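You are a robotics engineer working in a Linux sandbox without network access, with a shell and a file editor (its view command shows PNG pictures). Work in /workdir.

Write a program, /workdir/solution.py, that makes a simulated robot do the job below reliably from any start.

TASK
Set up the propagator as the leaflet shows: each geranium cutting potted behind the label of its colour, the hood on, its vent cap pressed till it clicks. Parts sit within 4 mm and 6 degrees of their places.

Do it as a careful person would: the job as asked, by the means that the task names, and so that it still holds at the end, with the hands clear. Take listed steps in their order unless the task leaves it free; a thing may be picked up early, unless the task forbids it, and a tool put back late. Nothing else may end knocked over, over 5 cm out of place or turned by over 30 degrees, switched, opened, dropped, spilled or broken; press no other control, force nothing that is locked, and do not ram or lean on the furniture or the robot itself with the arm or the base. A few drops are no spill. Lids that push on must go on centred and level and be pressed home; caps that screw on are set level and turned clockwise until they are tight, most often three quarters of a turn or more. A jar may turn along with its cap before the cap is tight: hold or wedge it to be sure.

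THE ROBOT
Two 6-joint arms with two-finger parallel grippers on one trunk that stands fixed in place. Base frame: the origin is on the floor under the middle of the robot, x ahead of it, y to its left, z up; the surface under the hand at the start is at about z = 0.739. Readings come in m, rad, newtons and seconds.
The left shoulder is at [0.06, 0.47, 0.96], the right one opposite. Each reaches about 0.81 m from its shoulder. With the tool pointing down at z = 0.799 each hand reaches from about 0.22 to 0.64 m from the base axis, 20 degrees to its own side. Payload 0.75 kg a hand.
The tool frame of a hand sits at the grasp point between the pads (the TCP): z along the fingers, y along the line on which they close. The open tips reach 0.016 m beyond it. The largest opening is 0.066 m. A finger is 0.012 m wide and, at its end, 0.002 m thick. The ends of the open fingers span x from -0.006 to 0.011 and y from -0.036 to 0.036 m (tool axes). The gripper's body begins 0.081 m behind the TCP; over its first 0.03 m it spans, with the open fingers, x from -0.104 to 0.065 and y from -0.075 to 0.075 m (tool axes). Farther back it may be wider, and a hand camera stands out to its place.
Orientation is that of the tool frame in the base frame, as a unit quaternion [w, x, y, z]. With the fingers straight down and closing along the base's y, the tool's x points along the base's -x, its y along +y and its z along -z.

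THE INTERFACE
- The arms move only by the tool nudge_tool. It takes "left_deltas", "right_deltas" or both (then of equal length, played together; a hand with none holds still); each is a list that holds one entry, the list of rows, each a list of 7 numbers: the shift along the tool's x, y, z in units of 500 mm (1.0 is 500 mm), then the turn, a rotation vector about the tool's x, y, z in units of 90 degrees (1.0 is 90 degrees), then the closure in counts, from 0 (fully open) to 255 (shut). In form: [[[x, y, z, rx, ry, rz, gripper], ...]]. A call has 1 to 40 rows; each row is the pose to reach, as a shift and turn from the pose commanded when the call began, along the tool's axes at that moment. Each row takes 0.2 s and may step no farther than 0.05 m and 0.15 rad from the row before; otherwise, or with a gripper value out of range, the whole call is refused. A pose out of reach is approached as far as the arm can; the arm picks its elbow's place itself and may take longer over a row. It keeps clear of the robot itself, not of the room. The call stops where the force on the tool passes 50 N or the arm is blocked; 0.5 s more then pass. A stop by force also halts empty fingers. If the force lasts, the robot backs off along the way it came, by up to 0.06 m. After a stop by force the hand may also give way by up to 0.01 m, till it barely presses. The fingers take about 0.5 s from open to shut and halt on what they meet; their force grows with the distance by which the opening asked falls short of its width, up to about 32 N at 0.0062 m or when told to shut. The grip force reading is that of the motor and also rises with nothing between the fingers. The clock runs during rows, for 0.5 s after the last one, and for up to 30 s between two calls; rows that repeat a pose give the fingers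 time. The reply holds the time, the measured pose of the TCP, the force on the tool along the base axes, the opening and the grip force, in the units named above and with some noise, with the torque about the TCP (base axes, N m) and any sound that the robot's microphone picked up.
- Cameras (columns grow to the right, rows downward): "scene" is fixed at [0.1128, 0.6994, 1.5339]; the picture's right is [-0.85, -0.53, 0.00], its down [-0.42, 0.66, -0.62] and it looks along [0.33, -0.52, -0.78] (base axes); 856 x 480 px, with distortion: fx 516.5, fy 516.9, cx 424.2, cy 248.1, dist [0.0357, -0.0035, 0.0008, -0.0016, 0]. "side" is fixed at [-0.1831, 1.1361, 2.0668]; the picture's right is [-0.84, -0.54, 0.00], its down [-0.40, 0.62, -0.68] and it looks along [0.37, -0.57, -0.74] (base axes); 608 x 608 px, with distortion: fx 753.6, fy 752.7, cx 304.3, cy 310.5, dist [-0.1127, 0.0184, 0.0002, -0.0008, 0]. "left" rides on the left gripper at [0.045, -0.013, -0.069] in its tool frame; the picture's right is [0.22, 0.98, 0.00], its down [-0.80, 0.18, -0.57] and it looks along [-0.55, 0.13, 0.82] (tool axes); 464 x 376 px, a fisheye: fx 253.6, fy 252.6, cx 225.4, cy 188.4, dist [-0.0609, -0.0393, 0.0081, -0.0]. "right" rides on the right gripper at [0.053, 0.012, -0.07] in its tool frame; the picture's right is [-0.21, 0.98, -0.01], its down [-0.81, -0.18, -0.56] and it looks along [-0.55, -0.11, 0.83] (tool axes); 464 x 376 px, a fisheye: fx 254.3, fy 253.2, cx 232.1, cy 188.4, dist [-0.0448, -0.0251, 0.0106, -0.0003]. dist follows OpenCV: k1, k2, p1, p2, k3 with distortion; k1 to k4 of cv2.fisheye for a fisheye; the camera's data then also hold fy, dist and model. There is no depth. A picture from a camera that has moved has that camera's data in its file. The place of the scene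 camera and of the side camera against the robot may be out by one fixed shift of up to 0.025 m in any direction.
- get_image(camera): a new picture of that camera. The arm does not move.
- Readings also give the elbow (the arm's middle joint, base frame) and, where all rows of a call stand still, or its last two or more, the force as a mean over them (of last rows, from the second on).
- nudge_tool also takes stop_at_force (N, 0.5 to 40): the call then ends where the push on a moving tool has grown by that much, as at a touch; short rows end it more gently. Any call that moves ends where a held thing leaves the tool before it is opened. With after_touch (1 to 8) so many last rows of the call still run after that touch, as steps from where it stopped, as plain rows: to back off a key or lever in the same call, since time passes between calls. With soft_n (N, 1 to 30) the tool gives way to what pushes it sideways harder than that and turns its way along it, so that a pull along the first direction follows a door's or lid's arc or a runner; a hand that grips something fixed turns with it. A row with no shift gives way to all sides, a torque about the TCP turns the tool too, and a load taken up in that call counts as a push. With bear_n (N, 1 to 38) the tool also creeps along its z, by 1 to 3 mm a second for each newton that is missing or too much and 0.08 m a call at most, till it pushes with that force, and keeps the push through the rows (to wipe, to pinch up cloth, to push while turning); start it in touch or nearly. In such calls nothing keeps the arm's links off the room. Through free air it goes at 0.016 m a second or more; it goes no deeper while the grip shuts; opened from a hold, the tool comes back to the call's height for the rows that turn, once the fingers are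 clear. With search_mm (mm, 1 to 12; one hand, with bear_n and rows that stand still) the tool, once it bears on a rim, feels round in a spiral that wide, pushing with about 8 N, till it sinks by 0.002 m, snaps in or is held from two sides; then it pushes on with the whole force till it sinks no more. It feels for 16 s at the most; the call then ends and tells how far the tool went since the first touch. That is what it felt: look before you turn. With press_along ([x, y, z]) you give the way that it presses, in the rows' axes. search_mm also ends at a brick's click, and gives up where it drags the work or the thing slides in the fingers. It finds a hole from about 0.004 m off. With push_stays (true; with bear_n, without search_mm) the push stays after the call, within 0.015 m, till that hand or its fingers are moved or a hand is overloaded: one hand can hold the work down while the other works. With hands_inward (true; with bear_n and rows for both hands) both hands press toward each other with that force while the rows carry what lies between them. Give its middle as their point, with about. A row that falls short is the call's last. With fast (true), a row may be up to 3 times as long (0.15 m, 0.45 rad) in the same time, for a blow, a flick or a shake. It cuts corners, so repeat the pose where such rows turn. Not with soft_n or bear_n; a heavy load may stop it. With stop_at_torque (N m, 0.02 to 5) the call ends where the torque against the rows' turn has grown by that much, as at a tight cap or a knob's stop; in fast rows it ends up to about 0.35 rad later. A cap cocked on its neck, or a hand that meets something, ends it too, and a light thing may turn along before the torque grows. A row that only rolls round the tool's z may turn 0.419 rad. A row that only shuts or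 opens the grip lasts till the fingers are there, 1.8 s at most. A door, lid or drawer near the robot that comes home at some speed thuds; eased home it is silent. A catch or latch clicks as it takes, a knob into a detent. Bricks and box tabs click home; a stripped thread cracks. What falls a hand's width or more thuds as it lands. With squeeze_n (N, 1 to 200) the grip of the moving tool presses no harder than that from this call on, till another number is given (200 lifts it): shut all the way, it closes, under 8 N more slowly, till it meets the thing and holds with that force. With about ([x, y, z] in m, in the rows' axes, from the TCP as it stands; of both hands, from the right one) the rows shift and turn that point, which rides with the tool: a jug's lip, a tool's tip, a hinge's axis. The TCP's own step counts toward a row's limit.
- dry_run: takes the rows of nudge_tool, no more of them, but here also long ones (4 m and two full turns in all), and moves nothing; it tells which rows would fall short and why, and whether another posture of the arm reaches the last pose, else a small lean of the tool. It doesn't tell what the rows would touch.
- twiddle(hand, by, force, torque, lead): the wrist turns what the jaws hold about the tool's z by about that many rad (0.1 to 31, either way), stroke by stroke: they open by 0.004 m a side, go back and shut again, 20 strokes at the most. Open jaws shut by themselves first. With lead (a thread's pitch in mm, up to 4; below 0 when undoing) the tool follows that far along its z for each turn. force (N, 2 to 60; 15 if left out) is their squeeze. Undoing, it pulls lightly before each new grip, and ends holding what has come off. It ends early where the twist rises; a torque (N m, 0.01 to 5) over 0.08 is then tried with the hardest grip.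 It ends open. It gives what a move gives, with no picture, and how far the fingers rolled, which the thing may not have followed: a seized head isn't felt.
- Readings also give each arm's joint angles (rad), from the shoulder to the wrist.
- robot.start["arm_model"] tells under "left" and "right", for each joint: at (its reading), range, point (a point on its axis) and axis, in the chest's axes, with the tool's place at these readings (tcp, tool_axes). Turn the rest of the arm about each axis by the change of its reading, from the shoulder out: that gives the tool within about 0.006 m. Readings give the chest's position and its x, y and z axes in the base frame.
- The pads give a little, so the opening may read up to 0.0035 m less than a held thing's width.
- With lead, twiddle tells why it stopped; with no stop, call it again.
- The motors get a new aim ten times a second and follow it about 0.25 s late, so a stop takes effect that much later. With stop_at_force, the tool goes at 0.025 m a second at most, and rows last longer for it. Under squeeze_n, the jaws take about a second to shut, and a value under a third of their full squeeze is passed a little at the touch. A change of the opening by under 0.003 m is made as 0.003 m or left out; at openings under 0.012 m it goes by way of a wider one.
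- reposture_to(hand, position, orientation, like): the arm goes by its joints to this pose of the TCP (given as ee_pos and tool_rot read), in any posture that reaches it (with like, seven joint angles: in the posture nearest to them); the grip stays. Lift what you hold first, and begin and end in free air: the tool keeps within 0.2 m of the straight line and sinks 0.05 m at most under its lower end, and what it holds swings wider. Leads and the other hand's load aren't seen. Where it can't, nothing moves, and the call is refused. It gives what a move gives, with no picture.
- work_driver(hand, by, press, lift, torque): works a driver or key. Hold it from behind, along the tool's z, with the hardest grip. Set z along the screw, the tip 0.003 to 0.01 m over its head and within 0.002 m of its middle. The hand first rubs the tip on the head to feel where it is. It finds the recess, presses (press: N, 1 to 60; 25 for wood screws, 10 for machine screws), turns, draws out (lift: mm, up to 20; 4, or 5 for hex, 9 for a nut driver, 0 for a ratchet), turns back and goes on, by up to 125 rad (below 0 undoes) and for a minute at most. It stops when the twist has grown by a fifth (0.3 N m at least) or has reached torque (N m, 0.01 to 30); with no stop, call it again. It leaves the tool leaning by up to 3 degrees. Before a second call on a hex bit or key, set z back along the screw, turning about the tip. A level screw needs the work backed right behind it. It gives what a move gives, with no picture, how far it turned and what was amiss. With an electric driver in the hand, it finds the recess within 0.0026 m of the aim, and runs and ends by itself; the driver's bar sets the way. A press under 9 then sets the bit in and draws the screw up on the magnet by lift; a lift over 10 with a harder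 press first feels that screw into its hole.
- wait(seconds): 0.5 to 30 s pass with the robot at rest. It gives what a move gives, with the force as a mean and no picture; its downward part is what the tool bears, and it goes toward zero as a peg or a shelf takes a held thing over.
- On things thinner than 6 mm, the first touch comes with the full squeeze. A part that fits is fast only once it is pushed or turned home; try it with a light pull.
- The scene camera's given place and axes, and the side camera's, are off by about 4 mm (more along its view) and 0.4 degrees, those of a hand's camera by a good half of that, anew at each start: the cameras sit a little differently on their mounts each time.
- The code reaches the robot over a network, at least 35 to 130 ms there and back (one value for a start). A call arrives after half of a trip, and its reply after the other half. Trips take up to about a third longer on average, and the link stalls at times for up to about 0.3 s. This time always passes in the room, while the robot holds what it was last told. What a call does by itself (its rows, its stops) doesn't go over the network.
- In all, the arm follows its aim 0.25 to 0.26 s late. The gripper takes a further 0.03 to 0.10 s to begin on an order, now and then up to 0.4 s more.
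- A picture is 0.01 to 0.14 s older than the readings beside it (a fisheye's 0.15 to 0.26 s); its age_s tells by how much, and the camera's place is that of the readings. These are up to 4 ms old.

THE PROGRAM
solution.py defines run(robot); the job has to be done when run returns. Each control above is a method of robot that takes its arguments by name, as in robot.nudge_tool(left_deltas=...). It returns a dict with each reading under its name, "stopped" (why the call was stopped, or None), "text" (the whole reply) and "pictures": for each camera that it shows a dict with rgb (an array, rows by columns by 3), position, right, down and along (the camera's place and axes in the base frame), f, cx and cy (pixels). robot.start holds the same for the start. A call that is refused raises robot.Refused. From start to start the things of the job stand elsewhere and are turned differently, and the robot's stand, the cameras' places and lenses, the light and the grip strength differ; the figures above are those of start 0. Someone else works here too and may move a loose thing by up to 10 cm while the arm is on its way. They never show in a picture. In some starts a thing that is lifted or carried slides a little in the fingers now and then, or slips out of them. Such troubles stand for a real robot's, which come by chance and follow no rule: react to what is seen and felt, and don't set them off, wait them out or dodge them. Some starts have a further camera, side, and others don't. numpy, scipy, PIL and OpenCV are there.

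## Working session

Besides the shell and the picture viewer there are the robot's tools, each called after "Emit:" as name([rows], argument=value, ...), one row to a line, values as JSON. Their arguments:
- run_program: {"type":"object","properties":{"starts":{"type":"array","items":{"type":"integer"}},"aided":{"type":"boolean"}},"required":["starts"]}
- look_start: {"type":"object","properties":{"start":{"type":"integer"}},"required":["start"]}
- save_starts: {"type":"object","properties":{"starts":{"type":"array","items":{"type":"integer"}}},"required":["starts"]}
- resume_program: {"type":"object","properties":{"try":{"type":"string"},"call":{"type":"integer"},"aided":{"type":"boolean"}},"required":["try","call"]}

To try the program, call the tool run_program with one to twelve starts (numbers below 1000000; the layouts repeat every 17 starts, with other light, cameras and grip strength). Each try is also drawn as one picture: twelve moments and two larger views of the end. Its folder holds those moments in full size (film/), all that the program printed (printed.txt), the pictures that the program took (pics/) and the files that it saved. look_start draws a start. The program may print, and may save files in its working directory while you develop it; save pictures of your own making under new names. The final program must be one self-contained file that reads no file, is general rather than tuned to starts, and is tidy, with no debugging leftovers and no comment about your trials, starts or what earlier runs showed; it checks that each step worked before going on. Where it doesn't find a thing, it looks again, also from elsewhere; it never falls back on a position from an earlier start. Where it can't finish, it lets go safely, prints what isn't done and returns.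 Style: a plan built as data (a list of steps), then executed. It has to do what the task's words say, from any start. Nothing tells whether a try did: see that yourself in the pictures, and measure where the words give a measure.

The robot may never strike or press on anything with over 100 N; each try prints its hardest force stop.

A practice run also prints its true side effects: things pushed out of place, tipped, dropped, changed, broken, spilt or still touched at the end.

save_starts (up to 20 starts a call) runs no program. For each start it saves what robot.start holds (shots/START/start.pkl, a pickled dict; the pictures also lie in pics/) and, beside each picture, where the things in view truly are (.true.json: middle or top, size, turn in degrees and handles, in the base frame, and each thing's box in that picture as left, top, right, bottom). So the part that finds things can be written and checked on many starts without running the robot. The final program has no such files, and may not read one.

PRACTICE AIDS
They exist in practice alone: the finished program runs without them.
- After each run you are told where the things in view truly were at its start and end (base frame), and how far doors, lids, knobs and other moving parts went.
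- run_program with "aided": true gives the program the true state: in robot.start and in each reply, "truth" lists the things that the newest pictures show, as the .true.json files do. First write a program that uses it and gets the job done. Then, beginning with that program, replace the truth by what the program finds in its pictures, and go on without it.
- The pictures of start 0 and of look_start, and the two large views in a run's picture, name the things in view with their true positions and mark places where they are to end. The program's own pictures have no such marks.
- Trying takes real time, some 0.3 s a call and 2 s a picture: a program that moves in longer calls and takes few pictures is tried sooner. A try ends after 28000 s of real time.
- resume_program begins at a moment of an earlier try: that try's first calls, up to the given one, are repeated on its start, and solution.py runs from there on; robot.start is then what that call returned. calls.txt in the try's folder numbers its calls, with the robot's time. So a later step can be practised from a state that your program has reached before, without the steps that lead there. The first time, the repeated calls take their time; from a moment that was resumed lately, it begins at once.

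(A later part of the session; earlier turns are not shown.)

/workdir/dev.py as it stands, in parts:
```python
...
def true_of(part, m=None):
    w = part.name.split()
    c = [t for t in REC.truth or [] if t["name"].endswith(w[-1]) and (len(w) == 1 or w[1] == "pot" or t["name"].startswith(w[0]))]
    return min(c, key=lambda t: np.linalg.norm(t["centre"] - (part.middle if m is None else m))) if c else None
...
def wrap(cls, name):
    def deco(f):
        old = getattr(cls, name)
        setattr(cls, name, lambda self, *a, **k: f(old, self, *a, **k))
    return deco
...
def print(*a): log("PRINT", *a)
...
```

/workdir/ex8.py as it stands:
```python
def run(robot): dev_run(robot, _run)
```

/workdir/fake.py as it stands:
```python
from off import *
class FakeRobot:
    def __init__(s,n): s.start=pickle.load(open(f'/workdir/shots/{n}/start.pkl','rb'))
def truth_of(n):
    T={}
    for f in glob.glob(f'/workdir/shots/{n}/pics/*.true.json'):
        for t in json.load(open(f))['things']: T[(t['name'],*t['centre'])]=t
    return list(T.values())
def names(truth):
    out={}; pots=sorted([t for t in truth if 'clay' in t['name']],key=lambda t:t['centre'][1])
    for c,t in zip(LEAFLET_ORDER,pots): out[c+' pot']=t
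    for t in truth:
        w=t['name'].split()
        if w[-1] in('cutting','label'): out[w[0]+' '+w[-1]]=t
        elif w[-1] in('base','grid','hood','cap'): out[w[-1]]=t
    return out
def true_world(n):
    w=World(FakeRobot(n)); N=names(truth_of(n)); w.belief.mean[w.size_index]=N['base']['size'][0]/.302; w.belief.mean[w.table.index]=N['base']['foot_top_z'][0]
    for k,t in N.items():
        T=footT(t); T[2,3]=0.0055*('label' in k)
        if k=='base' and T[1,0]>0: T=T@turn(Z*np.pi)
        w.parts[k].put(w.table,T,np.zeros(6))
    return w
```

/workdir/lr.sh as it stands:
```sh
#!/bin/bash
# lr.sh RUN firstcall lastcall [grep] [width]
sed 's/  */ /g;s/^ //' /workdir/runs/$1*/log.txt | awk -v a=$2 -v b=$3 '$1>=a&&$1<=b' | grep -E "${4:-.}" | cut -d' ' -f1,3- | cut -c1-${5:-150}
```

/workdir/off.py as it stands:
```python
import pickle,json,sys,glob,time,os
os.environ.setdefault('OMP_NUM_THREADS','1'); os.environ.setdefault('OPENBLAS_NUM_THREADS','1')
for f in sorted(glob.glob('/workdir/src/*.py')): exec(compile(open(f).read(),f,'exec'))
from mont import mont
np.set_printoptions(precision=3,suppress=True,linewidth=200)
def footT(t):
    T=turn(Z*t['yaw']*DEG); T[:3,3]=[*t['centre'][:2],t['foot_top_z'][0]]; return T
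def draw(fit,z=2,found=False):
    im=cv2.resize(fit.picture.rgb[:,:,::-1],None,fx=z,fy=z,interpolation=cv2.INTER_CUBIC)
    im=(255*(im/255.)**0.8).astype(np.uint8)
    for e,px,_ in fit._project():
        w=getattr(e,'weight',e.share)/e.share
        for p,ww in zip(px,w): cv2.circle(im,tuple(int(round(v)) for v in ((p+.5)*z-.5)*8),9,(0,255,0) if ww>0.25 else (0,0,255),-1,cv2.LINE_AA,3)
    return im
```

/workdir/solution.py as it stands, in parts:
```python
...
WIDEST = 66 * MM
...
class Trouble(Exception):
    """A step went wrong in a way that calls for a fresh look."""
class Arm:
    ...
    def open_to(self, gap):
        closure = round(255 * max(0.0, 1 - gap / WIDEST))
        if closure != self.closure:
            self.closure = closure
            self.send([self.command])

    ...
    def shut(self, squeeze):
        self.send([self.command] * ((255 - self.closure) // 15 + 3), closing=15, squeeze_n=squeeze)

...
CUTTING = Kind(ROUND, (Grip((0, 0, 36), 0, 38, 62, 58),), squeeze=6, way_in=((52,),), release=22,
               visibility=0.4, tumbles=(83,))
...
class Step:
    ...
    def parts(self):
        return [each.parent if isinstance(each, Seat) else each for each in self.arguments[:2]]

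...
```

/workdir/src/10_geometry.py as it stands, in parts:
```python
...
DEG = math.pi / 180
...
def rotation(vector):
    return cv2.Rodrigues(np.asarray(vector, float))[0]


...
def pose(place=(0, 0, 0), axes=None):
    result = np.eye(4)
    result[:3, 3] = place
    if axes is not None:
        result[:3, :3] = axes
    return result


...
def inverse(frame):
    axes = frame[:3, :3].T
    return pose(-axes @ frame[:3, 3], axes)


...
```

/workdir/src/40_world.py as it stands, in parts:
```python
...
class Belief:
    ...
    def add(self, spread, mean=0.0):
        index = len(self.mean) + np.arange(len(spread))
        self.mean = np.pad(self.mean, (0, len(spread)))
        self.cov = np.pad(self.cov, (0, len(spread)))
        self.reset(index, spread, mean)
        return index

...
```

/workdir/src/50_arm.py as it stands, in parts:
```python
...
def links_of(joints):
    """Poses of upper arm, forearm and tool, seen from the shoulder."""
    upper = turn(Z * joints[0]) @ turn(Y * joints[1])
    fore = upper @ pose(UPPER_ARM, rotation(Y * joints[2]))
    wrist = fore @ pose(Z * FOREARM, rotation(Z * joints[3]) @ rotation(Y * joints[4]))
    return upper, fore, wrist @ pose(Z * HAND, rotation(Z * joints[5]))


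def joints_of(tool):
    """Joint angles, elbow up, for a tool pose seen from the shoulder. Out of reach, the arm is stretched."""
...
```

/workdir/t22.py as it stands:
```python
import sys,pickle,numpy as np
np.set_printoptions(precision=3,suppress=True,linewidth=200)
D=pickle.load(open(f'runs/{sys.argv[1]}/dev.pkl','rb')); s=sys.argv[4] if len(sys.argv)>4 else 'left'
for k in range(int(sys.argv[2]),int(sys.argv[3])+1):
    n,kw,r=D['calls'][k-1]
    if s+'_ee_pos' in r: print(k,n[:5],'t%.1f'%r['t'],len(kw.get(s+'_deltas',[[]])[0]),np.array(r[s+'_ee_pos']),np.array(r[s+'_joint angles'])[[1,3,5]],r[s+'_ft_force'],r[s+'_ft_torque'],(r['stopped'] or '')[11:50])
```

```bash
cd /workdir && sh lr.sh 023 33 40 'look|COLOUR' 100; python - <<'E'
from fake import *
B=[names(truth_of(n))['base']['centre'][:2] for n in range(17)]
open('drop.py','w').write('''
BASES = %s
TODROP = []
@wrap(Worker, "survey")
def _(old, k):
    x = old(k); L = int(np.linalg.norm(np.array(BASES) - true_of(k.world.parts["base"])["centre"][:2], axis=1).argmin()); TODROP.append(dict(DROPS.get(L, {}))); return x
@wrap(Arm, "follow")
def _(old, a, path, *args, **k):
    if a.held and len(path) == 14 and TODROP and a.held.name in TODROP[0] and not k:
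        old(a, path[:TODROP[0].pop(a.held.name)], *args); c = a.closure; a.open_to(min(WIDEST, a.gap + (.03 if a.held.kind is CUTTING else .008))); a.robot.wait(seconds=1); a.shut(a.held.kind.squeeze)
        raise Trouble("DROPPED")
    return old(a, path, *args, **k)
'''%B)
E
cat > mkd.sh <<'E'
# mkd.sh "{layout: {part: step 1..13}}"
cd /workdir; (cat src/*.py dev.py drop.py; echo "DROPS = $1"; cat ex8.py) > solution.py
E
sh mkd.sh "{11:{'white cutting':4},2:{'white label':5},8:{'purple pot':3},1:{'cap':4},5:{'grid':3,'pink label':11},7:{'red cutting':10},14:{'white pot':10,'hood':2}}"
```

```text
33 look#12 l red label n1 1.00 err[ 2.8 -2.5 0.3] yaw-0 tilt 90/90
35 look#13 l red label n1 1.00 err[ 4.9 -1.8 0.4] yaw-0 tilt 90/90
38 look#14 l red label n1 1.00 err[ 4.8 -1.2 0.9] yaw-0 tilt 89/90
40 look#15 l red label n1 0.35 err[ 4.8 -1.2 0.9] yaw-0 tilt 89/90
40 look#15 l red label n1 0.45 err[ 4.8 -1.2 0.9] yaw-0 tilt 89/90
40 COLOUR red label 0.24
```

Emit:
run_program(starts=[27,28,36,42,52,39,41,48], aided=true)

```text
start 27: the program ran to its end; ended at 1009 s after 541 calls; force stops 0; side effects: none; picture: runs/024_start27/film.png
truly, at the start (base frame, m): propagator base middle [0.55, 0.129, 0.756], turned -97.0 degrees; pot grid middle [0.407, 0.144, 0.737], turned -92.0 degrees; clay pot middle [0.41, 0.352, 0.759], turned -81.0 degrees; red geranium cutting middle [0.5, -0.144, 0.782], turned -102.0 degrees; red plant label middle [0.589, 0.413, 0.768], turned 92.0 degrees; clay pot middle [0.392, 0.48, 0.759], turned -84.0 degrees; white geranium cutting middle [0.363, -0.103, 0.782], turned -72.0 degrees; white plant label middle [0.578, 0.355, 0.768], turned 101.0 degrees; clay pot middle [0.5, 0.374, 0.759], turned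 -87.0 degrees; pink geranium cutting middle [0.464, -0.091, 0.782], turned -57.0 degrees; pink plant label middle [0.585, 0.509, 0.768], turned 92.0 degrees; clay pot middle [0.515, 0.463, 0.759], turned -105.0 degrees; purple geranium cutting middle [0.417, -0.165, 0.782], turned -74.0 degrees; purple plant label middle [0.597, 0.468, 0.768], turned 94.0 degrees; clear hood middle [0.688, 0.081, 0.789], turned -96.0 degrees; vent cap middle [0.627, -0.131, 0.742], turned -46.0 degrees
truly, at the end (base frame, m): propagator base middle [0.548, 0.131, 0.756], turned -96.0 degrees; pot grid middle [0.548, 0.132, 0.764], turned -96.0 degrees; clay pot middle [0.555, 0.098, 0.766], turned 17.0 degrees; red geranium cutting middle [0.567, 0.23, 0.794], turned -126.0 degrees; red plant label middle [0.524, 0.234, 0.771], turned 84.0 degrees; clay pot middle [0.548, 0.033, 0.766], turned 165.0 degrees; white geranium cutting middle [0.562, 0.163, 0.794], turned 24.0 degrees; white plant label middle [0.516, 0.168, 0.771], turned 84.0 degrees; clay pot middle [0.571, 0.228, 0.766], turned 28.0 degrees; pink geranium cutting middle [0.554, 0.099, 0.794], turned 13.0 degrees; pink plant label middle [0.508, 0.104, 0.771], turned -96.0 degrees; clay pot middle [0.563, 0.163, 0.766], turned 173.0 degrees; purple geranium cutting middle [0.549, 0.031, 0.794], turned -111.0 degrees; purple plant label middle [0.501, 0.039, 0.771], turned 83.0 degrees; clear hood middle [0.549, 0.132, 0.828], turned -97.0 degrees; vent cap middle [0.539, 0.046, 0.871], turned -14.0 degrees

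start 28: the program ran to its end; ended at 911 s after 445 calls; force stops 0; side effects: none; picture: runs/024_start28/film.png
truly, at the start (base frame, m): propagator base middle [0.47, 0.264, 0.767], turned -93.0 degrees; pot grid middle [0.338, 0.278, 0.748], turned -93.0 degrees; clay pot middle [0.327, 0.462, 0.769], turned -95.0 degrees; red geranium cutting middle [0.345, 0.097, 0.792], turned -58.0 degrees; red plant label middle [0.536, 0.499, 0.778], turned 62.0 degrees; clay pot middle [0.379, 0.615, 0.769], turned -52.0 degrees; white geranium cutting middle [0.464, -0.004, 0.792], turned -7.0 degrees; white plant label middle [0.569, 0.632, 0.778], turned -110.0 degrees; clay pot middle [0.446, 0.476, 0.769], turned -101.0 degrees; pink geranium cutting middle [0.345, -0.073, 0.792], turned -54.0 degrees; pink plant label middle [0.536, 0.542, 0.778], turned -110.0 degrees; clay pot middle [0.437, 0.549, 0.769], turned -92.0 degrees; purple geranium cutting middle [0.494, 0.083, 0.792], turned -53.0 degrees; purple plant label middle [0.535, 0.585, 0.778], turned 74.0 degrees; clear hood middle [0.623, 0.299, 0.798], turned -89.0 degrees; vent cap middle [0.64, 0.121, 0.753], turned -86.0 degrees
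truly, at the end (base frame, m): propagator base middle [0.469, 0.264, 0.767], turned -93.0 degrees; pot grid middle [0.47, 0.263, 0.774], turned -93.0 degrees; clay pot middle [0.486, 0.358, 0.776], turned -50.0 degrees; red geranium cutting middle [0.485, 0.358, 0.803], turned -101.0 degrees; red plant label middle [0.536, 0.499, 0.778], turned 62.0 degrees; clay pot middle [0.477, 0.167, 0.776], turned -84.0 degrees; white geranium cutting middle [0.484, 0.292, 0.803], turned 103.0 degrees; white plant label middle [0.569, 0.632, 0.778], turned -110.0 degrees; clay pot middle [0.48, 0.231, 0.776], turned -13.0 degrees; pink geranium cutting middle [0.262, -0.07, 0.764], turned 113.0 degrees; pink plant label middle [0.536, 0.542, 0.778], turned -110.0 degrees; clay pot middle [0.483, 0.294, 0.776], turned -63.0 degrees; purple geranium cutting middle [0.494, 0.083, 0.792], turned -53.0 degrees; purple plant label middle [0.535, 0.585, 0.778], turned 74.0 degrees; clear hood middle [0.623, 0.299, 0.798], turned -89.0 degrees; vent cap middle [0.64, 0.121, 0.753], turned -86.0 degrees

start 36: the program ran to its end; ended at 709 s after 372 calls; force stops 0; side effects: cut label1 was dropped, not set down; picture: runs/024_start36/film.png
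truly, at the start (base frame, m): propagator base middle [0.464, 0.041, 0.754], turned -107.0 degrees; pot grid middle [0.318, 0.101, 0.736], turned 88.0 degrees; clay pot middle [0.323, 0.297, 0.756], turned -73.0 degrees; red geranium cutting middle [0.358, -0.245, 0.779], turned -78.0 degrees; red plant label middle [0.52, 0.389, 0.767], turned 125.0 degrees; clay pot middle [0.33, 0.394, 0.756], turned -100.0 degrees; white geranium cutting middle [0.407, -0.303, 0.779], turned -90.0 degrees; white plant label middle [0.532, 0.357, 0.767], turned 115.0 degrees; clay pot middle [0.439, 0.252, 0.756], turned -93.0 degrees; pink geranium cutting middle [0.45, -0.211, 0.779], turned -113.0 degrees; pink plant label middle [0.574, 0.324, 0.767], turned 101.0 degrees; clay pot middle [0.414, 0.328, 0.756], turned -80.0 degrees; purple geranium cutting middle [0.327, -0.085, 0.779], turned -99.0 degrees; purple plant label middle [0.586, 0.269, 0.767], turned 113.0 degrees; clear hood middle [0.616, 0.019, 0.786], turned -101.0 degrees; vent cap middle [0.536, -0.202, 0.741], turned -103.0 degrees
truly, at the end (base frame, m): propagator base middle [0.463, 0.042, 0.754], turned -107.0 degrees; pot grid middle [0.463, 0.042, 0.762], turned -107.0 degrees; clay pot middle [0.502, 0.128, 0.764], turned 75.0 degrees; red geranium cutting middle [0.505, 0.13, 0.79], turned 99.0 degrees; red plant label middle [0.52, 0.389, 0.767], turned 125.0 degrees; clay pot middle [0.465, 0.008, 0.764], turned 20.0 degrees; white geranium cutting middle [0.484, 0.069, 0.79], turned -124.0 degrees; white plant label middle [0.534, 0.261, 0.734], turned 136.0 degrees; clay pot middle [0.483, 0.068, 0.764], turned -168.0 degrees; pink geranium cutting middle [0.466, 0.008, 0.79], turned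 -73.0 degrees; pink plant label middle [0.574, 0.324, 0.767], turned 101.0 degrees; clay pot middle [0.446, -0.052, 0.764], turned -50.0 degrees; purple geranium cutting middle [0.446, -0.055, 0.79], turned -101.0 degrees; purple plant label middle [0.586, 0.269, 0.767], turned 114.0 degrees; clear hood middle [0.616, 0.019, 0.786], turned -101.0 degrees; vent cap middle [0.536, -0.202, 0.741], turned -103.0 degrees

start 42: the program ran to its end; ended at 401 s after 137 calls; force stops 0; side effects: none; picture: runs/024_start42/film.png
truly, at the start (base frame, m): propagator base middle [0.537, 0.151, 0.762], turned -90.0 degrees; pot grid middle [0.384, 0.166, 0.743], turned -97.0 degrees; clay pot middle [0.356, 0.36, 0.765], turned -90.0 degrees; red geranium cutting middle [0.401, -0.03, 0.788], turned -103.0 degrees; red plant label middle [0.613, 0.433, 0.775], turned 109.0 degrees; clay pot middle [0.425, 0.476, 0.765], turned -78.0 degrees; white geranium cutting middle [0.32, -0.026, 0.788], turned -84.0 degrees; white plant label middle [0.581, 0.517, 0.775], turned -67.0 degrees; clay pot middle [0.457, 0.402, 0.765], turned -93.0 degrees; pink geranium cutting middle [0.478, -0.196, 0.788], turned -89.0 degrees; pink plant label middle [0.584, 0.476, 0.775], turned 113.0 degrees; clay pot middle [0.495, 0.511, 0.765], turned -89.0 degrees; purple geranium cutting middle [0.494, -0.058, 0.788], turned -66.0 degrees; purple plant label middle [0.61, 0.377, 0.775], turned -76.0 degrees; clear hood middle [0.68, 0.169, 0.795], turned -89.0 degrees; vent cap middle [0.533, -0.093, 0.748], turned -109.0 degrees
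truly, at the end (base frame, m):

start 52: the program ran to its end; ended at 1131 s after 517 calls; force stops 0; side effects: none; picture: runs/024_start52/film.png
truly, at the start (base frame, m): propagator base middle [0.487, 0.141, 0.773], turned -90.0 degrees; pot grid middle [0.352, 0.152, 0.753], turned -92.0 degrees; clay pot middle [0.358, 0.352, 0.775], turned -127.0 degrees; red geranium cutting middle [0.442, -0.067, 0.8], turned -118.0 degrees; red plant label middle [0.563, 0.482, 0.785], turned 73.0 degrees; clay pot middle [0.292, 0.507, 0.775], turned -98.0 degrees; white geranium cutting middle [0.356, -0.171, 0.8], turned -126.0 degrees; white plant label middle [0.532, 0.39, 0.785], turned 93.0 degrees; clay pot middle [0.456, 0.342, 0.775], turned -71.0 degrees; pink geranium cutting middle [0.362, -0.034, 0.8], turned -134.0 degrees; pink plant label middle [0.564, 0.428, 0.785], turned 82.0 degrees; clay pot middle [0.396, 0.481, 0.775], turned -118.0 degrees; purple geranium cutting middle [0.472, -0.187, 0.8], turned -43.0 degrees; purple plant label middle [0.531, 0.343, 0.785], turned 88.0 degrees; clear hood middle [0.65, 0.07, 0.807], turned -83.0 degrees; vent cap middle [0.601, -0.119, 0.758], turned -98.0 degrees
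truly, at the end (base frame, m): propagator base middle [0.484, 0.142, 0.773], turned -90.0 degrees; pot grid middle [0.484, 0.141, 0.781], turned -90.0 degrees; clay pot middle [0.497, 0.04, 0.783], turned 51.0 degrees; red geranium cutting middle [0.492, 0.244, 0.812], turned -102.0 degrees; red plant label middle [0.447, 0.244, 0.788], turned -90.0 degrees; clay pot middle [0.496, 0.244, 0.783], turned -170.0 degrees; white geranium cutting middle [0.494, 0.175, 0.812], turned -29.0 degrees; white plant label middle [0.447, 0.176, 0.788], turned 90.0 degrees; clay pot middle [0.497, 0.108, 0.783], turned -55.0 degrees; pink geranium cutting middle [0.497, 0.108, 0.812], turned -136.0 degrees; pink plant label middle [0.448, 0.108, 0.788], turned -90.0 degrees; clay pot middle [0.497, 0.176, 0.783], turned -164.0 degrees; purple geranium cutting middle [0.498, 0.04, 0.812], turned -74.0 degrees; purple plant label middle [0.448, 0.039, 0.788], turned 90.0 degrees; clear hood middle [0.484, 0.143, 0.847], turned -90.0 degrees; vent cap middle [0.443, -0.175, 0.758], turned -5.0 degrees

start 39: the program ran to its end; ended at 860 s after 490 calls; force stops 0; side effects: cut label2 was dropped, not set down; picture: runs/024_start39/film.png
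truly, at the start (base frame, m): propagator base middle [0.487, 0.284, 0.768], turned -88.0 degrees; pot grid middle [0.322, 0.308, 0.75], turned -88.0 degrees; clay pot middle [0.279, 0.504, 0.771], turned -72.0 degrees; red geranium cutting middle [0.509, 0.084, 0.794], turned -85.0 degrees; red plant label middle [0.643, 0.616, 0.78], turned -86.0 degrees; clay pot middle [0.261, 0.619, 0.771], turned -59.0 degrees; white geranium cutting middle [0.295, 0.108, 0.794], turned -36.0 degrees; white plant label middle [0.637, 0.559, 0.78], turned -94.0 degrees; clay pot middle [0.438, 0.483, 0.771], turned -105.0 degrees; pink geranium cutting middle [0.333, -0.028, 0.794], turned -130.0 degrees; pink plant label middle [0.637, 0.521, 0.78], turned -81.0 degrees; clay pot middle [0.372, 0.581, 0.771], turned -121.0 degrees; purple geranium cutting middle [0.502, 0.006, 0.794], turned -120.0 degrees; purple plant label middle [0.643, 0.697, 0.78], turned -81.0 degrees; clear hood middle [0.641, 0.293, 0.801], turned -77.0 degrees; vent cap middle [0.58, 0.117, 0.755], turned 37.0 degrees
truly, at the end (base frame, m): propagator base middle [0.487, 0.283, 0.768], turned -88.0 degrees; pot grid middle [0.487, 0.283, 0.776], turned -88.0 degrees; clay pot middle [0.5, 0.251, 0.778], turned -129.0 degrees; red geranium cutting middle [0.498, 0.377, 0.805], turned 26.0 degrees; red plant label middle [0.448, 0.378, 0.783], turned -88.0 degrees; clay pot middle [0.495, 0.38, 0.778], turned -43.0 degrees; white geranium cutting middle [0.495, 0.317, 0.805], turned -31.0 degrees; white plant label middle [0.451, 0.314, 0.783], turned 92.0 degrees; clay pot middle [0.497, 0.316, 0.778], turned -88.0 degrees; pink geranium cutting middle [0.5, 0.251, 0.805], turned -8.0 degrees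; pink plant label middle [0.477, 0.277, 0.795], turned -47.0 degrees; clay pot middle [0.503, 0.186, 0.778], turned 167.0 degrees; purple geranium cutting middle [0.505, 0.187, 0.805], turned -57.0 degrees; purple plant label middle [0.456, 0.185, 0.783], turned -88.0 degrees; clear hood middle [0.641, 0.293, 0.801], turned -77.0 degrees; vent cap middle [0.58, 0.117, 0.755], turned 37.0 degrees

start 41: the program ran to its end; ended at 905 s after 508 calls; force stops 0; side effects: none; picture: runs/024_start41/film.png
truly, at the start (base frame, m): propagator base middle [0.525, 0.185, 0.766], turned -98.0 degrees; pot grid middle [0.37, 0.246, 0.748], turned -95.0 degrees; clay pot middle [0.394, 0.457, 0.769], turned -109.0 degrees; red geranium cutting middle [0.437, -0.033, 0.792], turned -91.0 degrees; red plant label middle [0.622, 0.457, 0.778], turned 99.0 degrees; clay pot middle [0.413, 0.548, 0.769], turned -86.0 degrees; white geranium cutting middle [0.317, -0.089, 0.792], turned -104.0 degrees; white plant label middle [0.652, 0.425, 0.778], turned 103.0 degrees; clay pot middle [0.475, 0.412, 0.769], turned -104.0 degrees; pink geranium cutting middle [0.335, 0.0, 0.792], turned 158.0 degrees; pink plant label middle [0.645, 0.566, 0.778], turned 103.0 degrees; clay pot middle [0.5, 0.526, 0.769], turned -83.0 degrees; purple geranium cutting middle [0.486, -0.102, 0.792], turned -68.0 degrees; purple plant label middle [0.623, 0.508, 0.778], turned 97.0 degrees; clear hood middle [0.676, 0.165, 0.799], turned -104.0 degrees; vent cap middle [0.519, -0.005, 0.752], turned -93.0 degrees
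truly, at the end (base frame, m): propagator base middle [0.523, 0.184, 0.766], turned -98.0 degrees; pot grid middle [0.523, 0.184, 0.774], turned -98.0 degrees; clay pot middle [0.52, 0.086, 0.776], turned 157.0 degrees; red geranium cutting middle [0.551, 0.278, 0.804], turned 47.0 degrees; red plant label middle [0.502, 0.286, 0.781], turned -98.0 degrees; clay pot middle [0.539, 0.214, 0.776], turned -113.0 degrees; white geranium cutting middle [0.541, 0.216, 0.804], turned -111.0 degrees; white plant label middle [0.492, 0.222, 0.781], turned 82.0 degrees; clay pot middle [0.53, 0.151, 0.776], turned 26.0 degrees; pink geranium cutting middle [0.531, 0.149, 0.804], turned 153.0 degrees; pink plant label middle [0.483, 0.157, 0.781], turned 82.0 degrees; clay pot middle [0.549, 0.279, 0.776], turned -150.0 degrees; purple geranium cutting middle [0.521, 0.088, 0.804], turned -8.0 degrees; purple plant label middle [0.473, 0.092, 0.781], turned 82.0 degrees; clear hood middle [0.522, 0.185, 0.837], turned -98.0 degrees; vent cap middle [0.51, 0.099, 0.88], turned -119.0 degrees

start 48: the program ran to its end; ended at 485 s after 187 calls; force stops 0; side effects: none; picture: runs/024_start48/film.png
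truly, at the start (base frame, m): propagator base middle [0.539, 0.075, 0.765], turned -95.0 degrees; pot grid middle [0.385, 0.098, 0.746], turned -97.0 degrees; clay pot middle [0.366, 0.317, 0.767], turned -80.0 degrees; red geranium cutting middle [0.498, -0.181, 0.791], turned -86.0 degrees; red plant label middle [0.621, 0.424, 0.777], turned -121.0 degrees; clay pot middle [0.422, 0.484, 0.767], turned -57.0 degrees; white geranium cutting middle [0.329, -0.115, 0.791], turned -112.0 degrees; white plant label middle [0.608, 0.365, 0.777], turned 74.0 degrees; clay pot middle [0.495, 0.292, 0.767], turned -91.0 degrees; pink geranium cutting middle [0.449, -0.115, 0.791], turned -119.0 degrees; pink plant label middle [0.559, 0.303, 0.777], turned -95.0 degrees; clay pot middle [0.517, 0.365, 0.767], turned -97.0 degrees; purple geranium cutting middle [0.379, -0.169, 0.791], turned -97.0 degrees; purple plant label middle [0.595, 0.337, 0.777], turned 77.0 degrees; clear hood middle [0.708, 0.061, 0.798], turned -100.0 degrees; vent cap middle [0.556, -0.212, 0.751], turned -136.0 degrees
truly, at the end (base frame, m): propagator base middle [0.538, 0.073, 0.765], turned -96.0 degrees; pot grid middle [0.539, 0.073, 0.773], turned -96.0 degrees; clay pot middle [0.547, 0.039, 0.775], turned -55.0 degrees; red geranium cutting middle [0.498, -0.181, 0.791], turned -86.0 degrees; red plant label middle [0.621, 0.426, 0.777], turned -123.0 degrees; clay pot middle [0.656, 0.221, 0.765], turned 157.0 degrees; white geranium cutting middle [0.329, -0.115, 0.791], turned -112.0 degrees; white plant label middle [0.608, 0.368, 0.777], turned 72.0 degrees; clay pot middle [0.54, -0.028, 0.775], turned -80.0 degrees; pink geranium cutting middle [0.449, -0.115, 0.791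], turned -119.0 degrees; pink plant label middle [0.523, 0.316, 0.746], turned -110.0 degrees; clay pot middle [0.517, 0.365, 0.767], turned -97.0 degrees; purple geranium cutting middle [0.379, -0.169, 0.791], turned -97.0 degrees; purple plant label middle [0.594, 0.34, 0.777], turned 75.0 degrees; clear hood middle [0.709, 0.06, 0.798], turned -100.0 degrees; vent cap middle [0.556, -0.212, 0.751], turned -136.0 degrees
```

```bash
cd /workdir; python sm.py 024
```

```text
## 024_start27 106:seat white pot: the white pot GONE | 115:FIND white pot 0.49+0.78 e4 | 140:seat red pot: the red pot GONE | 149:FIND red pot 0.28+0.97 e4 | 172:relay-recu | 366:ins-rela | 410:relay-ca | 456:stopped in row 7 (left hand): the arm was blocked; the commanded pose  | 456:seat hood: the left arm was stopped: stopped in row 7 (left hand): the | 530:heard: snap | 541:The propagator is set up.
## 024_start28 190:heard: thud | 192:seat white cutting: DROPPED | 203:FIND white cutting 0.72+0.65 e5 | 203:relay-whcu | 255:seat pink cutting: the pink cutting GONE | 266:FIND pink cutting 0.43+0.53 e2 | 273:left hand out of reach, approached as far as the arm can: row 7 (row 7 | 275:left hand out of reach, approached as far as the arm can: row 4 (row 4 | 278:left hand out of reach, approached as far as the arm can: row 14 (row  | 279:seat pink cutting: the fingers missed the pink cutting | 293:FIND pink cutting 0.48+0.58 e2 | 300:left hand out of reach, approached as far as the arm can: row 7 (row 7 | 445:Not done: seat pink cutting, seat purple cutting, seat purple label, s
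## 024_start36 120:moved white pot | 167:relay-recu | 305:heard: thud | 307:seat white label: DROPPED | 317:FIND white label 1.00+0.97 e3 | 317:seat white label: no hand can get at the white label | 326:FIND white label 1.00+0.97 e2 | 326:seat white label: no hand can get at the white label | 335:FIND white label 1.00+0.98 e2 | 335:seat white label: no hand can get at the white label | 344:FIND white label 0.99+0.98 e1 | 344:seat white label: no hand can get at the white label | 372:Not done: seat white label, seat red label, seat pink label, seat purp
## 024_start39 48:heard: thud | 50:seat grid: DROPPED | 60:FIND grid 0.85+1.00 e4 | 99:moved purple pot | 314:ins-pula | 356:ins-whla | 394:ins-rela | 423:heard: thud | 425:seat pink label: DROPPED | 435:FIND pink label 0.70+0.53 e11 | 435:seat pink label: no hand can get at the pink label | 444:FIND pink label 0.58+0.44 e13 | 490:Not done: seat pink label, stage cap, inspect base, seat grid, seat pu
## 024_start41 167:heard: thud | 169:seat red cutting: DROPPED | 179:FIND red cutting 0.55+0.53 e8 | 332:ins-pila | 409:relay-ca | 415:stage cap: the cap GONE | 427:FIND cap 0.97+0.98 e8 | 498:heard: snap | 508:The propagator is set up.
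## 024_start42 70:heard: thud | 72:seat purple pot: DROPPED | 82:FIND purple pot 0.83+0.99 e108 | 82:seat purple pot: no hand can get at the purple pot | 91:FIND purple pot 0.86+0.98 e107 | 91:seat purple pot: no hand can get at the purple pot | 100:FIND purple pot 0.87+0.99 e107 | 100:seat purple pot: no hand can get at the purple pot | 109:FIND purple pot 0.88+0.99 e107 | 109:seat purple pot: no hand can get at the purple pot | 118:FIND purple pot 0.86+0.98 e108 | 118:seat purple pot: no hand can get at the purple pot | 137:Not done: seat purple pot, seat pink pot, seat white pot, seat red pot
## 024_start48 120:heard: thud | 122:seat white pot: DROPPED | 132:FIND white pot 0.81+0.96 e10 | 132:seat white pot: no hand can get at the white pot | 141:FIND white pot 0.85+0.94 e9 | 141:seat white pot: no hand can get at the white pot | 150:FIND white pot 0.77+0.95 e9 | 150:seat white pot: no hand can get at the white pot | 159:FIND white pot 0.86+0.94 e10 | 159:seat white pot: no hand can get at the white pot | 168:FIND white pot 0.84+0.95 e9 | 168:seat white pot: no hand can get at the white pot | 187:Not done: seat white pot, seat red pot, stage hood, seat red cutting, 
## 024_start52 332:ins-whla | 378:relay-ca | 395:heard: thud | 397:stage cap: DROPPED | 409:FIND cap 0.31+0.99 e3 | 440:ins-ho | 453:seat cap: no hand can get at the cap | 462:FIND cap 0.31+0.99 e4 | 462:seat cap: no hand can get at the cap | 471:FIND cap 0.30+0.99 e4 | 471:seat cap: no hand can get at the cap | 480:FIND cap 0.31+0.98 e5 | 517:Not done: seat cap, press cap
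```

```bash
cd /workdir && sh lr.sh 024_start27 440 480 'ROUTE|move|shut|TEXT|PRINT' 110; python t22.py 024_start27 451 456;  python t22.py 024_start27 470 478
```

```text
440 ROUTE hood 45.1 ('left', 50, 0, False) 4s
441 move l [569.5 91.6 143.8] miss [-2.9 -0.9 -5.5 -0. 0.5 -0.7] F [ 8. -8.2 -3.7]
444 move l [646. 82. 139.2] miss [-0.7 0.2 8.8 -0.3 -0.3 -0.1] F [-7.1 7. 1.8]
446 move l [674.7 78.9 114.8] miss [ 0.2 -0.7 1.4 -0.3 0. -0.1] F [-13.5 10.8 1.9]
448 move l [684.6 77.8 106.4] miss [ 0. -0.6 0.9 0. -0.1 0.1] F [-15.6 11.6 1.4]
449 move l [691.5 77.1 100.6] miss [ 0.1 -0.6 0.1 -0. -0. 0. ] F [-14.5 11.7 1.5]
450 shut gap 47.8
453 move l [705.5 305.2 105. ] miss [-3.1 -0.9 -7.1 -0.1 0.8 -0.4] F [10.6 -4.7 -5.5]
454 move l [702.2 304.2 137.8] miss [ -6. 2.3 -20. 0.6 1.8 -0.2] F [ 2. -0.4 -9.1]
456 TEXT nudge_tool stopped in row 7 (left hand): the arm was blocked; the commanded pose is now the measured 
456 move l [695.8 306.6 250.2] miss [ -7.7 2.9 -126. 2. 5.3 -0.1] F [ 3.9 -1.1 -2.1]
456 PRINT seat hood: the left arm was stopped: stopped in row 7 (left hand): the arm was blocked; the commande
458 move l [705.4 305.4 104.8] miss [ 2.5 -2.1 17.9 -0.3 -1.9 -0.3] F [-11.8 4.3 -2.6]
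459 move l [705.4 305.4 95.8] miss [ 1.9 0.1 4.5 -0.6 -0.6 0.3] F [-11.2 3.8 -1. ]
461 move l [680.9 307. 170.5] miss [ 3.8 0.8 22.3 -1.1 -2.3 0.2] F [11.8 -4.4 -2.6]
464 move l [684.7 307.9 193.3] miss [-0.7 0.7 3.7 0.2 -0.1 0. ] F [ 5.9 -0.9 -4.3]
466 move l [310. 670. 264.6] miss [ 1.5 0.5 0.6 0.3 -0.3 -0.3] F [6.6 4.9 1.4]
468 ROUTE hood 10.7 ('left', 45, 0, False) 0s
469 move l [582.4 310.7 143.5] miss [ 0.3 1.4 1.3 0. -0.2 0.5] F [-2.5 1.5 3.1]
472 move l [665.5 306.9 142.8] miss [-1.6 0.7 -0.7 -0.2 0.4 -0. ] F [-10.2 3.7 1.3]
474 move l [691.8 305.6 116. ] miss [-0.4 0. -1.3 0.3 0.3 -0.2] F [-10.7 2.8 2.2]
476 move l [700.6 304.8 106.8] miss [ 0.9 1.2 1.4 0.2 -0.3 0.2] F [-4.8 1.4 3.2]
477 move l [706.9 304.4 100.4] miss [-1.4 -0.2 -1.6 -0.2 0.1 0.3] F [-10.3 3.7 2.2]
478 shut gap 47.8
479 move l [693.6 315.6 105.2] miss [ 1.3 -0.4 -5. -0.2 0.3 0. ] F [10.9 -4.2 -5.5]
480 move l [694.9 315.1 140.2] miss [ -3.2 0.4 -16.7 0.5 1.8 -0.1] F [ 0.6 -0.7 -9.9]
451 nudge t842.8 20 [0.693 0.147 0.847] [0.972 0.962 0.417] [12.2, -9.8, -4.2] [0.04, 0.02, 0.11] 
452 nudge t847.4 20 [0.704 0.24  0.845] [0.867 1.175 0.318] [12.4, -6.8, -5.1] [-0.08, 0.28, 0.13] 
453 nudge t851.4 17 [0.691 0.305 0.845] [0.761 1.384 0.218] [10.6, -4.7, -5.5] [-0.03, 0.0, 0.19] 
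454 nudge t854.3 11 [0.685 0.308 0.865] [0.709 1.389 0.271] [2.0, -0.4, -9.1] [-0.11, -0.15, -0.12] 
456 nudge t856.5 12 [0.679 0.312 0.872] [0.693 1.344 0.407] [3.9, -1.1, -2.1] [0.05, 0.18, 0.11] row 7 (left hand): the arm was blocked;
471 nudge t877.5 1 [0.572 0.313 0.892] [0.368 1.869 0.258] [-2.5, 0.8, 1.8] [0.15, 0.04, 0.15] 
472 nudge t879.4 6 [0.655 0.309 0.89 ] [0.586 1.492 0.335] [-10.2, 3.7, 1.3] [-0.08, -0.15, -0.1] 
474 nudge t881.6 7 [0.682 0.308 0.863] [0.714 1.358 0.34 ] [-10.7, 2.8, 2.2] [-0.07, -0.13, -0.08] 
476 nudge t883.6 6 [0.692 0.307 0.856] [0.754 1.311 0.34 ] [-4.8, 1.4, 3.2] [0.09, 0.19, 0.1] 
477 nudge t885.3 5 [0.697 0.306 0.847] [0.785 1.283 0.339] [-10.3, 3.7, 2.2] [0.07, 0.09, 0.04] 
478 nudge t889.7 19 [0.697 0.306 0.848] [0.785 1.281 0.339] [-10.4, 3.5, 1.9] [0.01, -0.15, -0.01] 
```

```bash
cd /workdir && sh lr.sh 024_start27 481 492 'move' 110; python t22.py 024_start27 479 492; cat > t24.py <<'E'
from t23 import *
import re
np.set_printoptions(precision=3,suppress=True,linewidth=200)
D=pickle.load(open(f'runs/{sys.argv[1]}/dev.pkl','rb')); s='left'; st=D['start']; sh=pose(np.add(st['chest position'],st['arm_model'][s]['point'][1])); mir=np.array([-1,1,1,-1,1,-1])
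J=lambda r:np.delete(r[s+'_joint angles'],2)*mir
cmd=sh@links_of(J(st))[2]
for k,(n,kw,r) in enumerate(D['calls'],1):
    if n=='reposture_to' and kw['hand']==s: w,x,y,z=kw['orientation']; cmd=pose(kw['position'],Rotation.from_quat([x,y,z,w]).as_matrix())
    if s+'_deltas' not in kw: continue
    C=[cmd@pose(np.array(row[:3])*.5,rotation(np.array(row[3:6])*90*DEG)) for row in kw[s+'_deltas'][0]]; cmd=C[-1]
    if str(k) in sys.argv[2:]: print(k,'q2cmd',[int(1000*joints_of(inverse(sh)@c)[1]) for c in C],'got %d'%(1000*J(r)[1]),'lags',(1000*(J(r)-joints_of(inverse(sh)@cmd))).round())
E
python t24.py 024_start27 451 452 453 454 456 479 480 482 483 484
```

```text
482 move l [691.3 315.7 251.7] miss [ 0.5 -0.2 -2.1 -0.2 -0. -0.2] F [ 0.1 -0.7 -9.9]
484 move l [550.7 125.1 178.8] miss [ 1.4 -1.6 2.2 -0.2 0.1 0.2] F [ 1.8 -0.8 1.1]
486 move l [551.5 128.4 162.8] miss [ 1.4 0. 1.8 -0.3 -0.5 0.1] F [ 1.2 -1.5 0.2]
487 move l [549.7 128.9 153.3] miss [ 0.4 -0.4 0.8 -0.2 -0.1 -0.2] F [ 1.7 -0.4 1.1]
490 move l [547.7 126.6 144. ] miss [ 1.1 -0.3 0.4 -0.1 0.2 -0.3] F [ 8.8 -7.8 -6.4]
491 move l [545.4 127.9 142.1] miss [ 1.8 -0.3 3.1 -0.2 -0.1 -0.2] F [ 9.4 -8.5 -6. ]
479 nudge t891.5 6 [0.685 0.316 0.848] [0.747 1.349 0.34 ] [10.9, -4.2, -5.5] [-0.14, 0.11, -0.04] 
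480 nudge t894.4 11 [0.683 0.318 0.872] [0.705 1.325 0.422] [0.6, -0.7, -9.9] [-0.07, -0.16, -0.13] 
482 nudge t897.6 12 [0.684 0.317 0.998] [0.569 1.127 0.728] [0.1, -0.7, -9.9] [-0.06, -0.21, -0.04] 
483 nudge t902.3 20 [0.547 0.13  1.   ] [0.429 1.361 0.756] [10.9, -9.4, -2.6] [0.14, 0.2, 0.15] 
484 nudge t904.5 8 [0.543 0.124 0.929] [0.508 1.482 0.606] [1.8, -0.8, 1.1] [0.13, 0.11, 0.15] 
486 nudge t907.1 8 [0.545 0.129 0.913] [0.55  1.438 0.663] [1.2, -1.5, 0.2] [0.1, 0.11, 0.19] 
487 nudge t910.6 14 [0.542 0.129 0.902] [0.559 1.457 0.644] [1.7, -0.4, 1.1] [0.15, 0.14, 0.16] 
488 nudge t915.2 20 [0.543 0.126 0.896] [0.567 1.466 0.609] [-7.3, 6.8, -2.0] [-0.19, -0.03, -0.05] 
489 nudge t919.9 20 [0.538 0.127 0.893] [0.552 1.55  0.541] [8.7, -8.8, -6.4] [0.17, 0.16, 0.21] 
490 nudge t920.9 2 [0.538 0.127 0.893] [0.552 1.55  0.539] [8.8, -7.8, -6.4] [0.17, 0.1, 0.2] 
491 nudge t922.1 3 [0.537 0.128 0.893] [0.545 1.562 0.538] [9.4, -8.5, -6.0] [0.26, 0.03, 0.31] 
492 nudge t923.2 1 [0.537 0.126 0.898] [0.536 1.562 0.534] [8.0, -7.5, -1.6] [0.12, 0.08, 0.18] 
451 q2cmd [1179, 1133, 1126, 1120, 1105, 1091, 1077, 1065, 1053, 1042, 1029, 1015, 1003, 990, 976, 964, 951, 939, 927, 915] got 972 lags [-7. 56. -5. -4.  8. -1.]
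452 q2cmd [905, 899, 893, 935, 944, 954, 957, 911, 901, 891, 882, 873, 864, 855, 847, 839, 832, 825, 817, 811] got 867 lags [-5. 56. -5. -6.  8. -0.]
453 q2cmd [804, 793, 780, 767, 754, 743, 740, 737, 732, 727, 723, 721, 719, 714, 709, 708, 708] got 761 lags [ -5.  53.  -4. -28.   7.  20.]
454 q2cmd [714, 700, 692, 684, 676, 668, 660, 653, 645, 642, 642] got 709 lags [-3. 66. 17. -4.  0.  3.]
456 q2cmd [633, 611, 591, 571, 553, 536, 521, 507, 494, 483, 480, 480] got 693 lags [  -4.  213.  139.  124. -165. -136.]
479 q2cmd [733, 720, 708, 695, 690, 690] got 747 lags [-2. 57. -0.  0. -1. -7.]
480 q2cmd [737, 691, 683, 676, 668, 661, 654, 647, 640, 638, 638] got 705 lags [-4. 67. 18. -0.  7. -3.]
482 q2cmd [631, 612, 594, 578, 562, 548, 536, 525, 516, 508, 506, 506] got 569 lags [-2. 63. 22. -3. -3. -1.]
483 q2cmd [502, 495, 488, 481, 474, 467, 460, 452, 446, 438, 431, 424, 417, 410, 403, 396, 389, 382, 375, 368] got 429 lags [  2.  60.   1. -11.   9.   1.]
484 q2cmd [403, 432, 444, 458, 472, 488, 495, 495] got 508 lags [  3.  13.  -3. -19.  12.  13.]
```

```bash
cd /workdir && ls && wc -l src/*.py && cat mk.sh
```

```text
ba.out
ba.py
ba2.py
baf.py
cal1.py
cal_002_start0.pkl
cal_003_start14.pkl
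cal_003_start15.pkl
cal_003_start2.pkl
carve.py
dev.py
devlib.py
drop.py
ed.py
ex1.py
ex10.py
ex11.py
ex2.py
ex3.py
ex4.py
ex5.py
ex6.py
ex7.py
ex8.py
ex9.py
fake.py
gaps.py
hist.py
kerr.py
kerr2.py
kin.py
lg.sh
lr.sh
mk.sh
mkd.sh
mont.py
off.py
pics
rs.sh
runs
sect.py
see.py
shots
sm.py
solution.py
sp.pkl
sp2.pkl
src
start0
sup.py
t1.py
t10.py
t11.py
t12.py
t13.py
t14.py
t15.py
t16.py
t17.py
t18.py
t19.py
t2.py
t20.py
t21.py
t22.py
t23.py
t24.py
t25.py
t26.py
t27.py
t3.py
t4.py
t5.py
t6.py
t7.py
t8.py
t9.py
v
   99 src/10_geometry.py
  134 src/20_solids.py
  103 src/25_kit.py
   80 src/30_picture.py
  102 src/40_world.py
  207 src/45_fitting.py
  272 src/50_arm.py
  203 src/55_scene.py
  146 src/60_survey.py
  170 src/65_lookout.py
  128 src/70_handling.py
  245 src/75_worker.py
   67 src/80_plan.py
 1956 total
cat src/*.py dev.py ex8.py > solution.py
```

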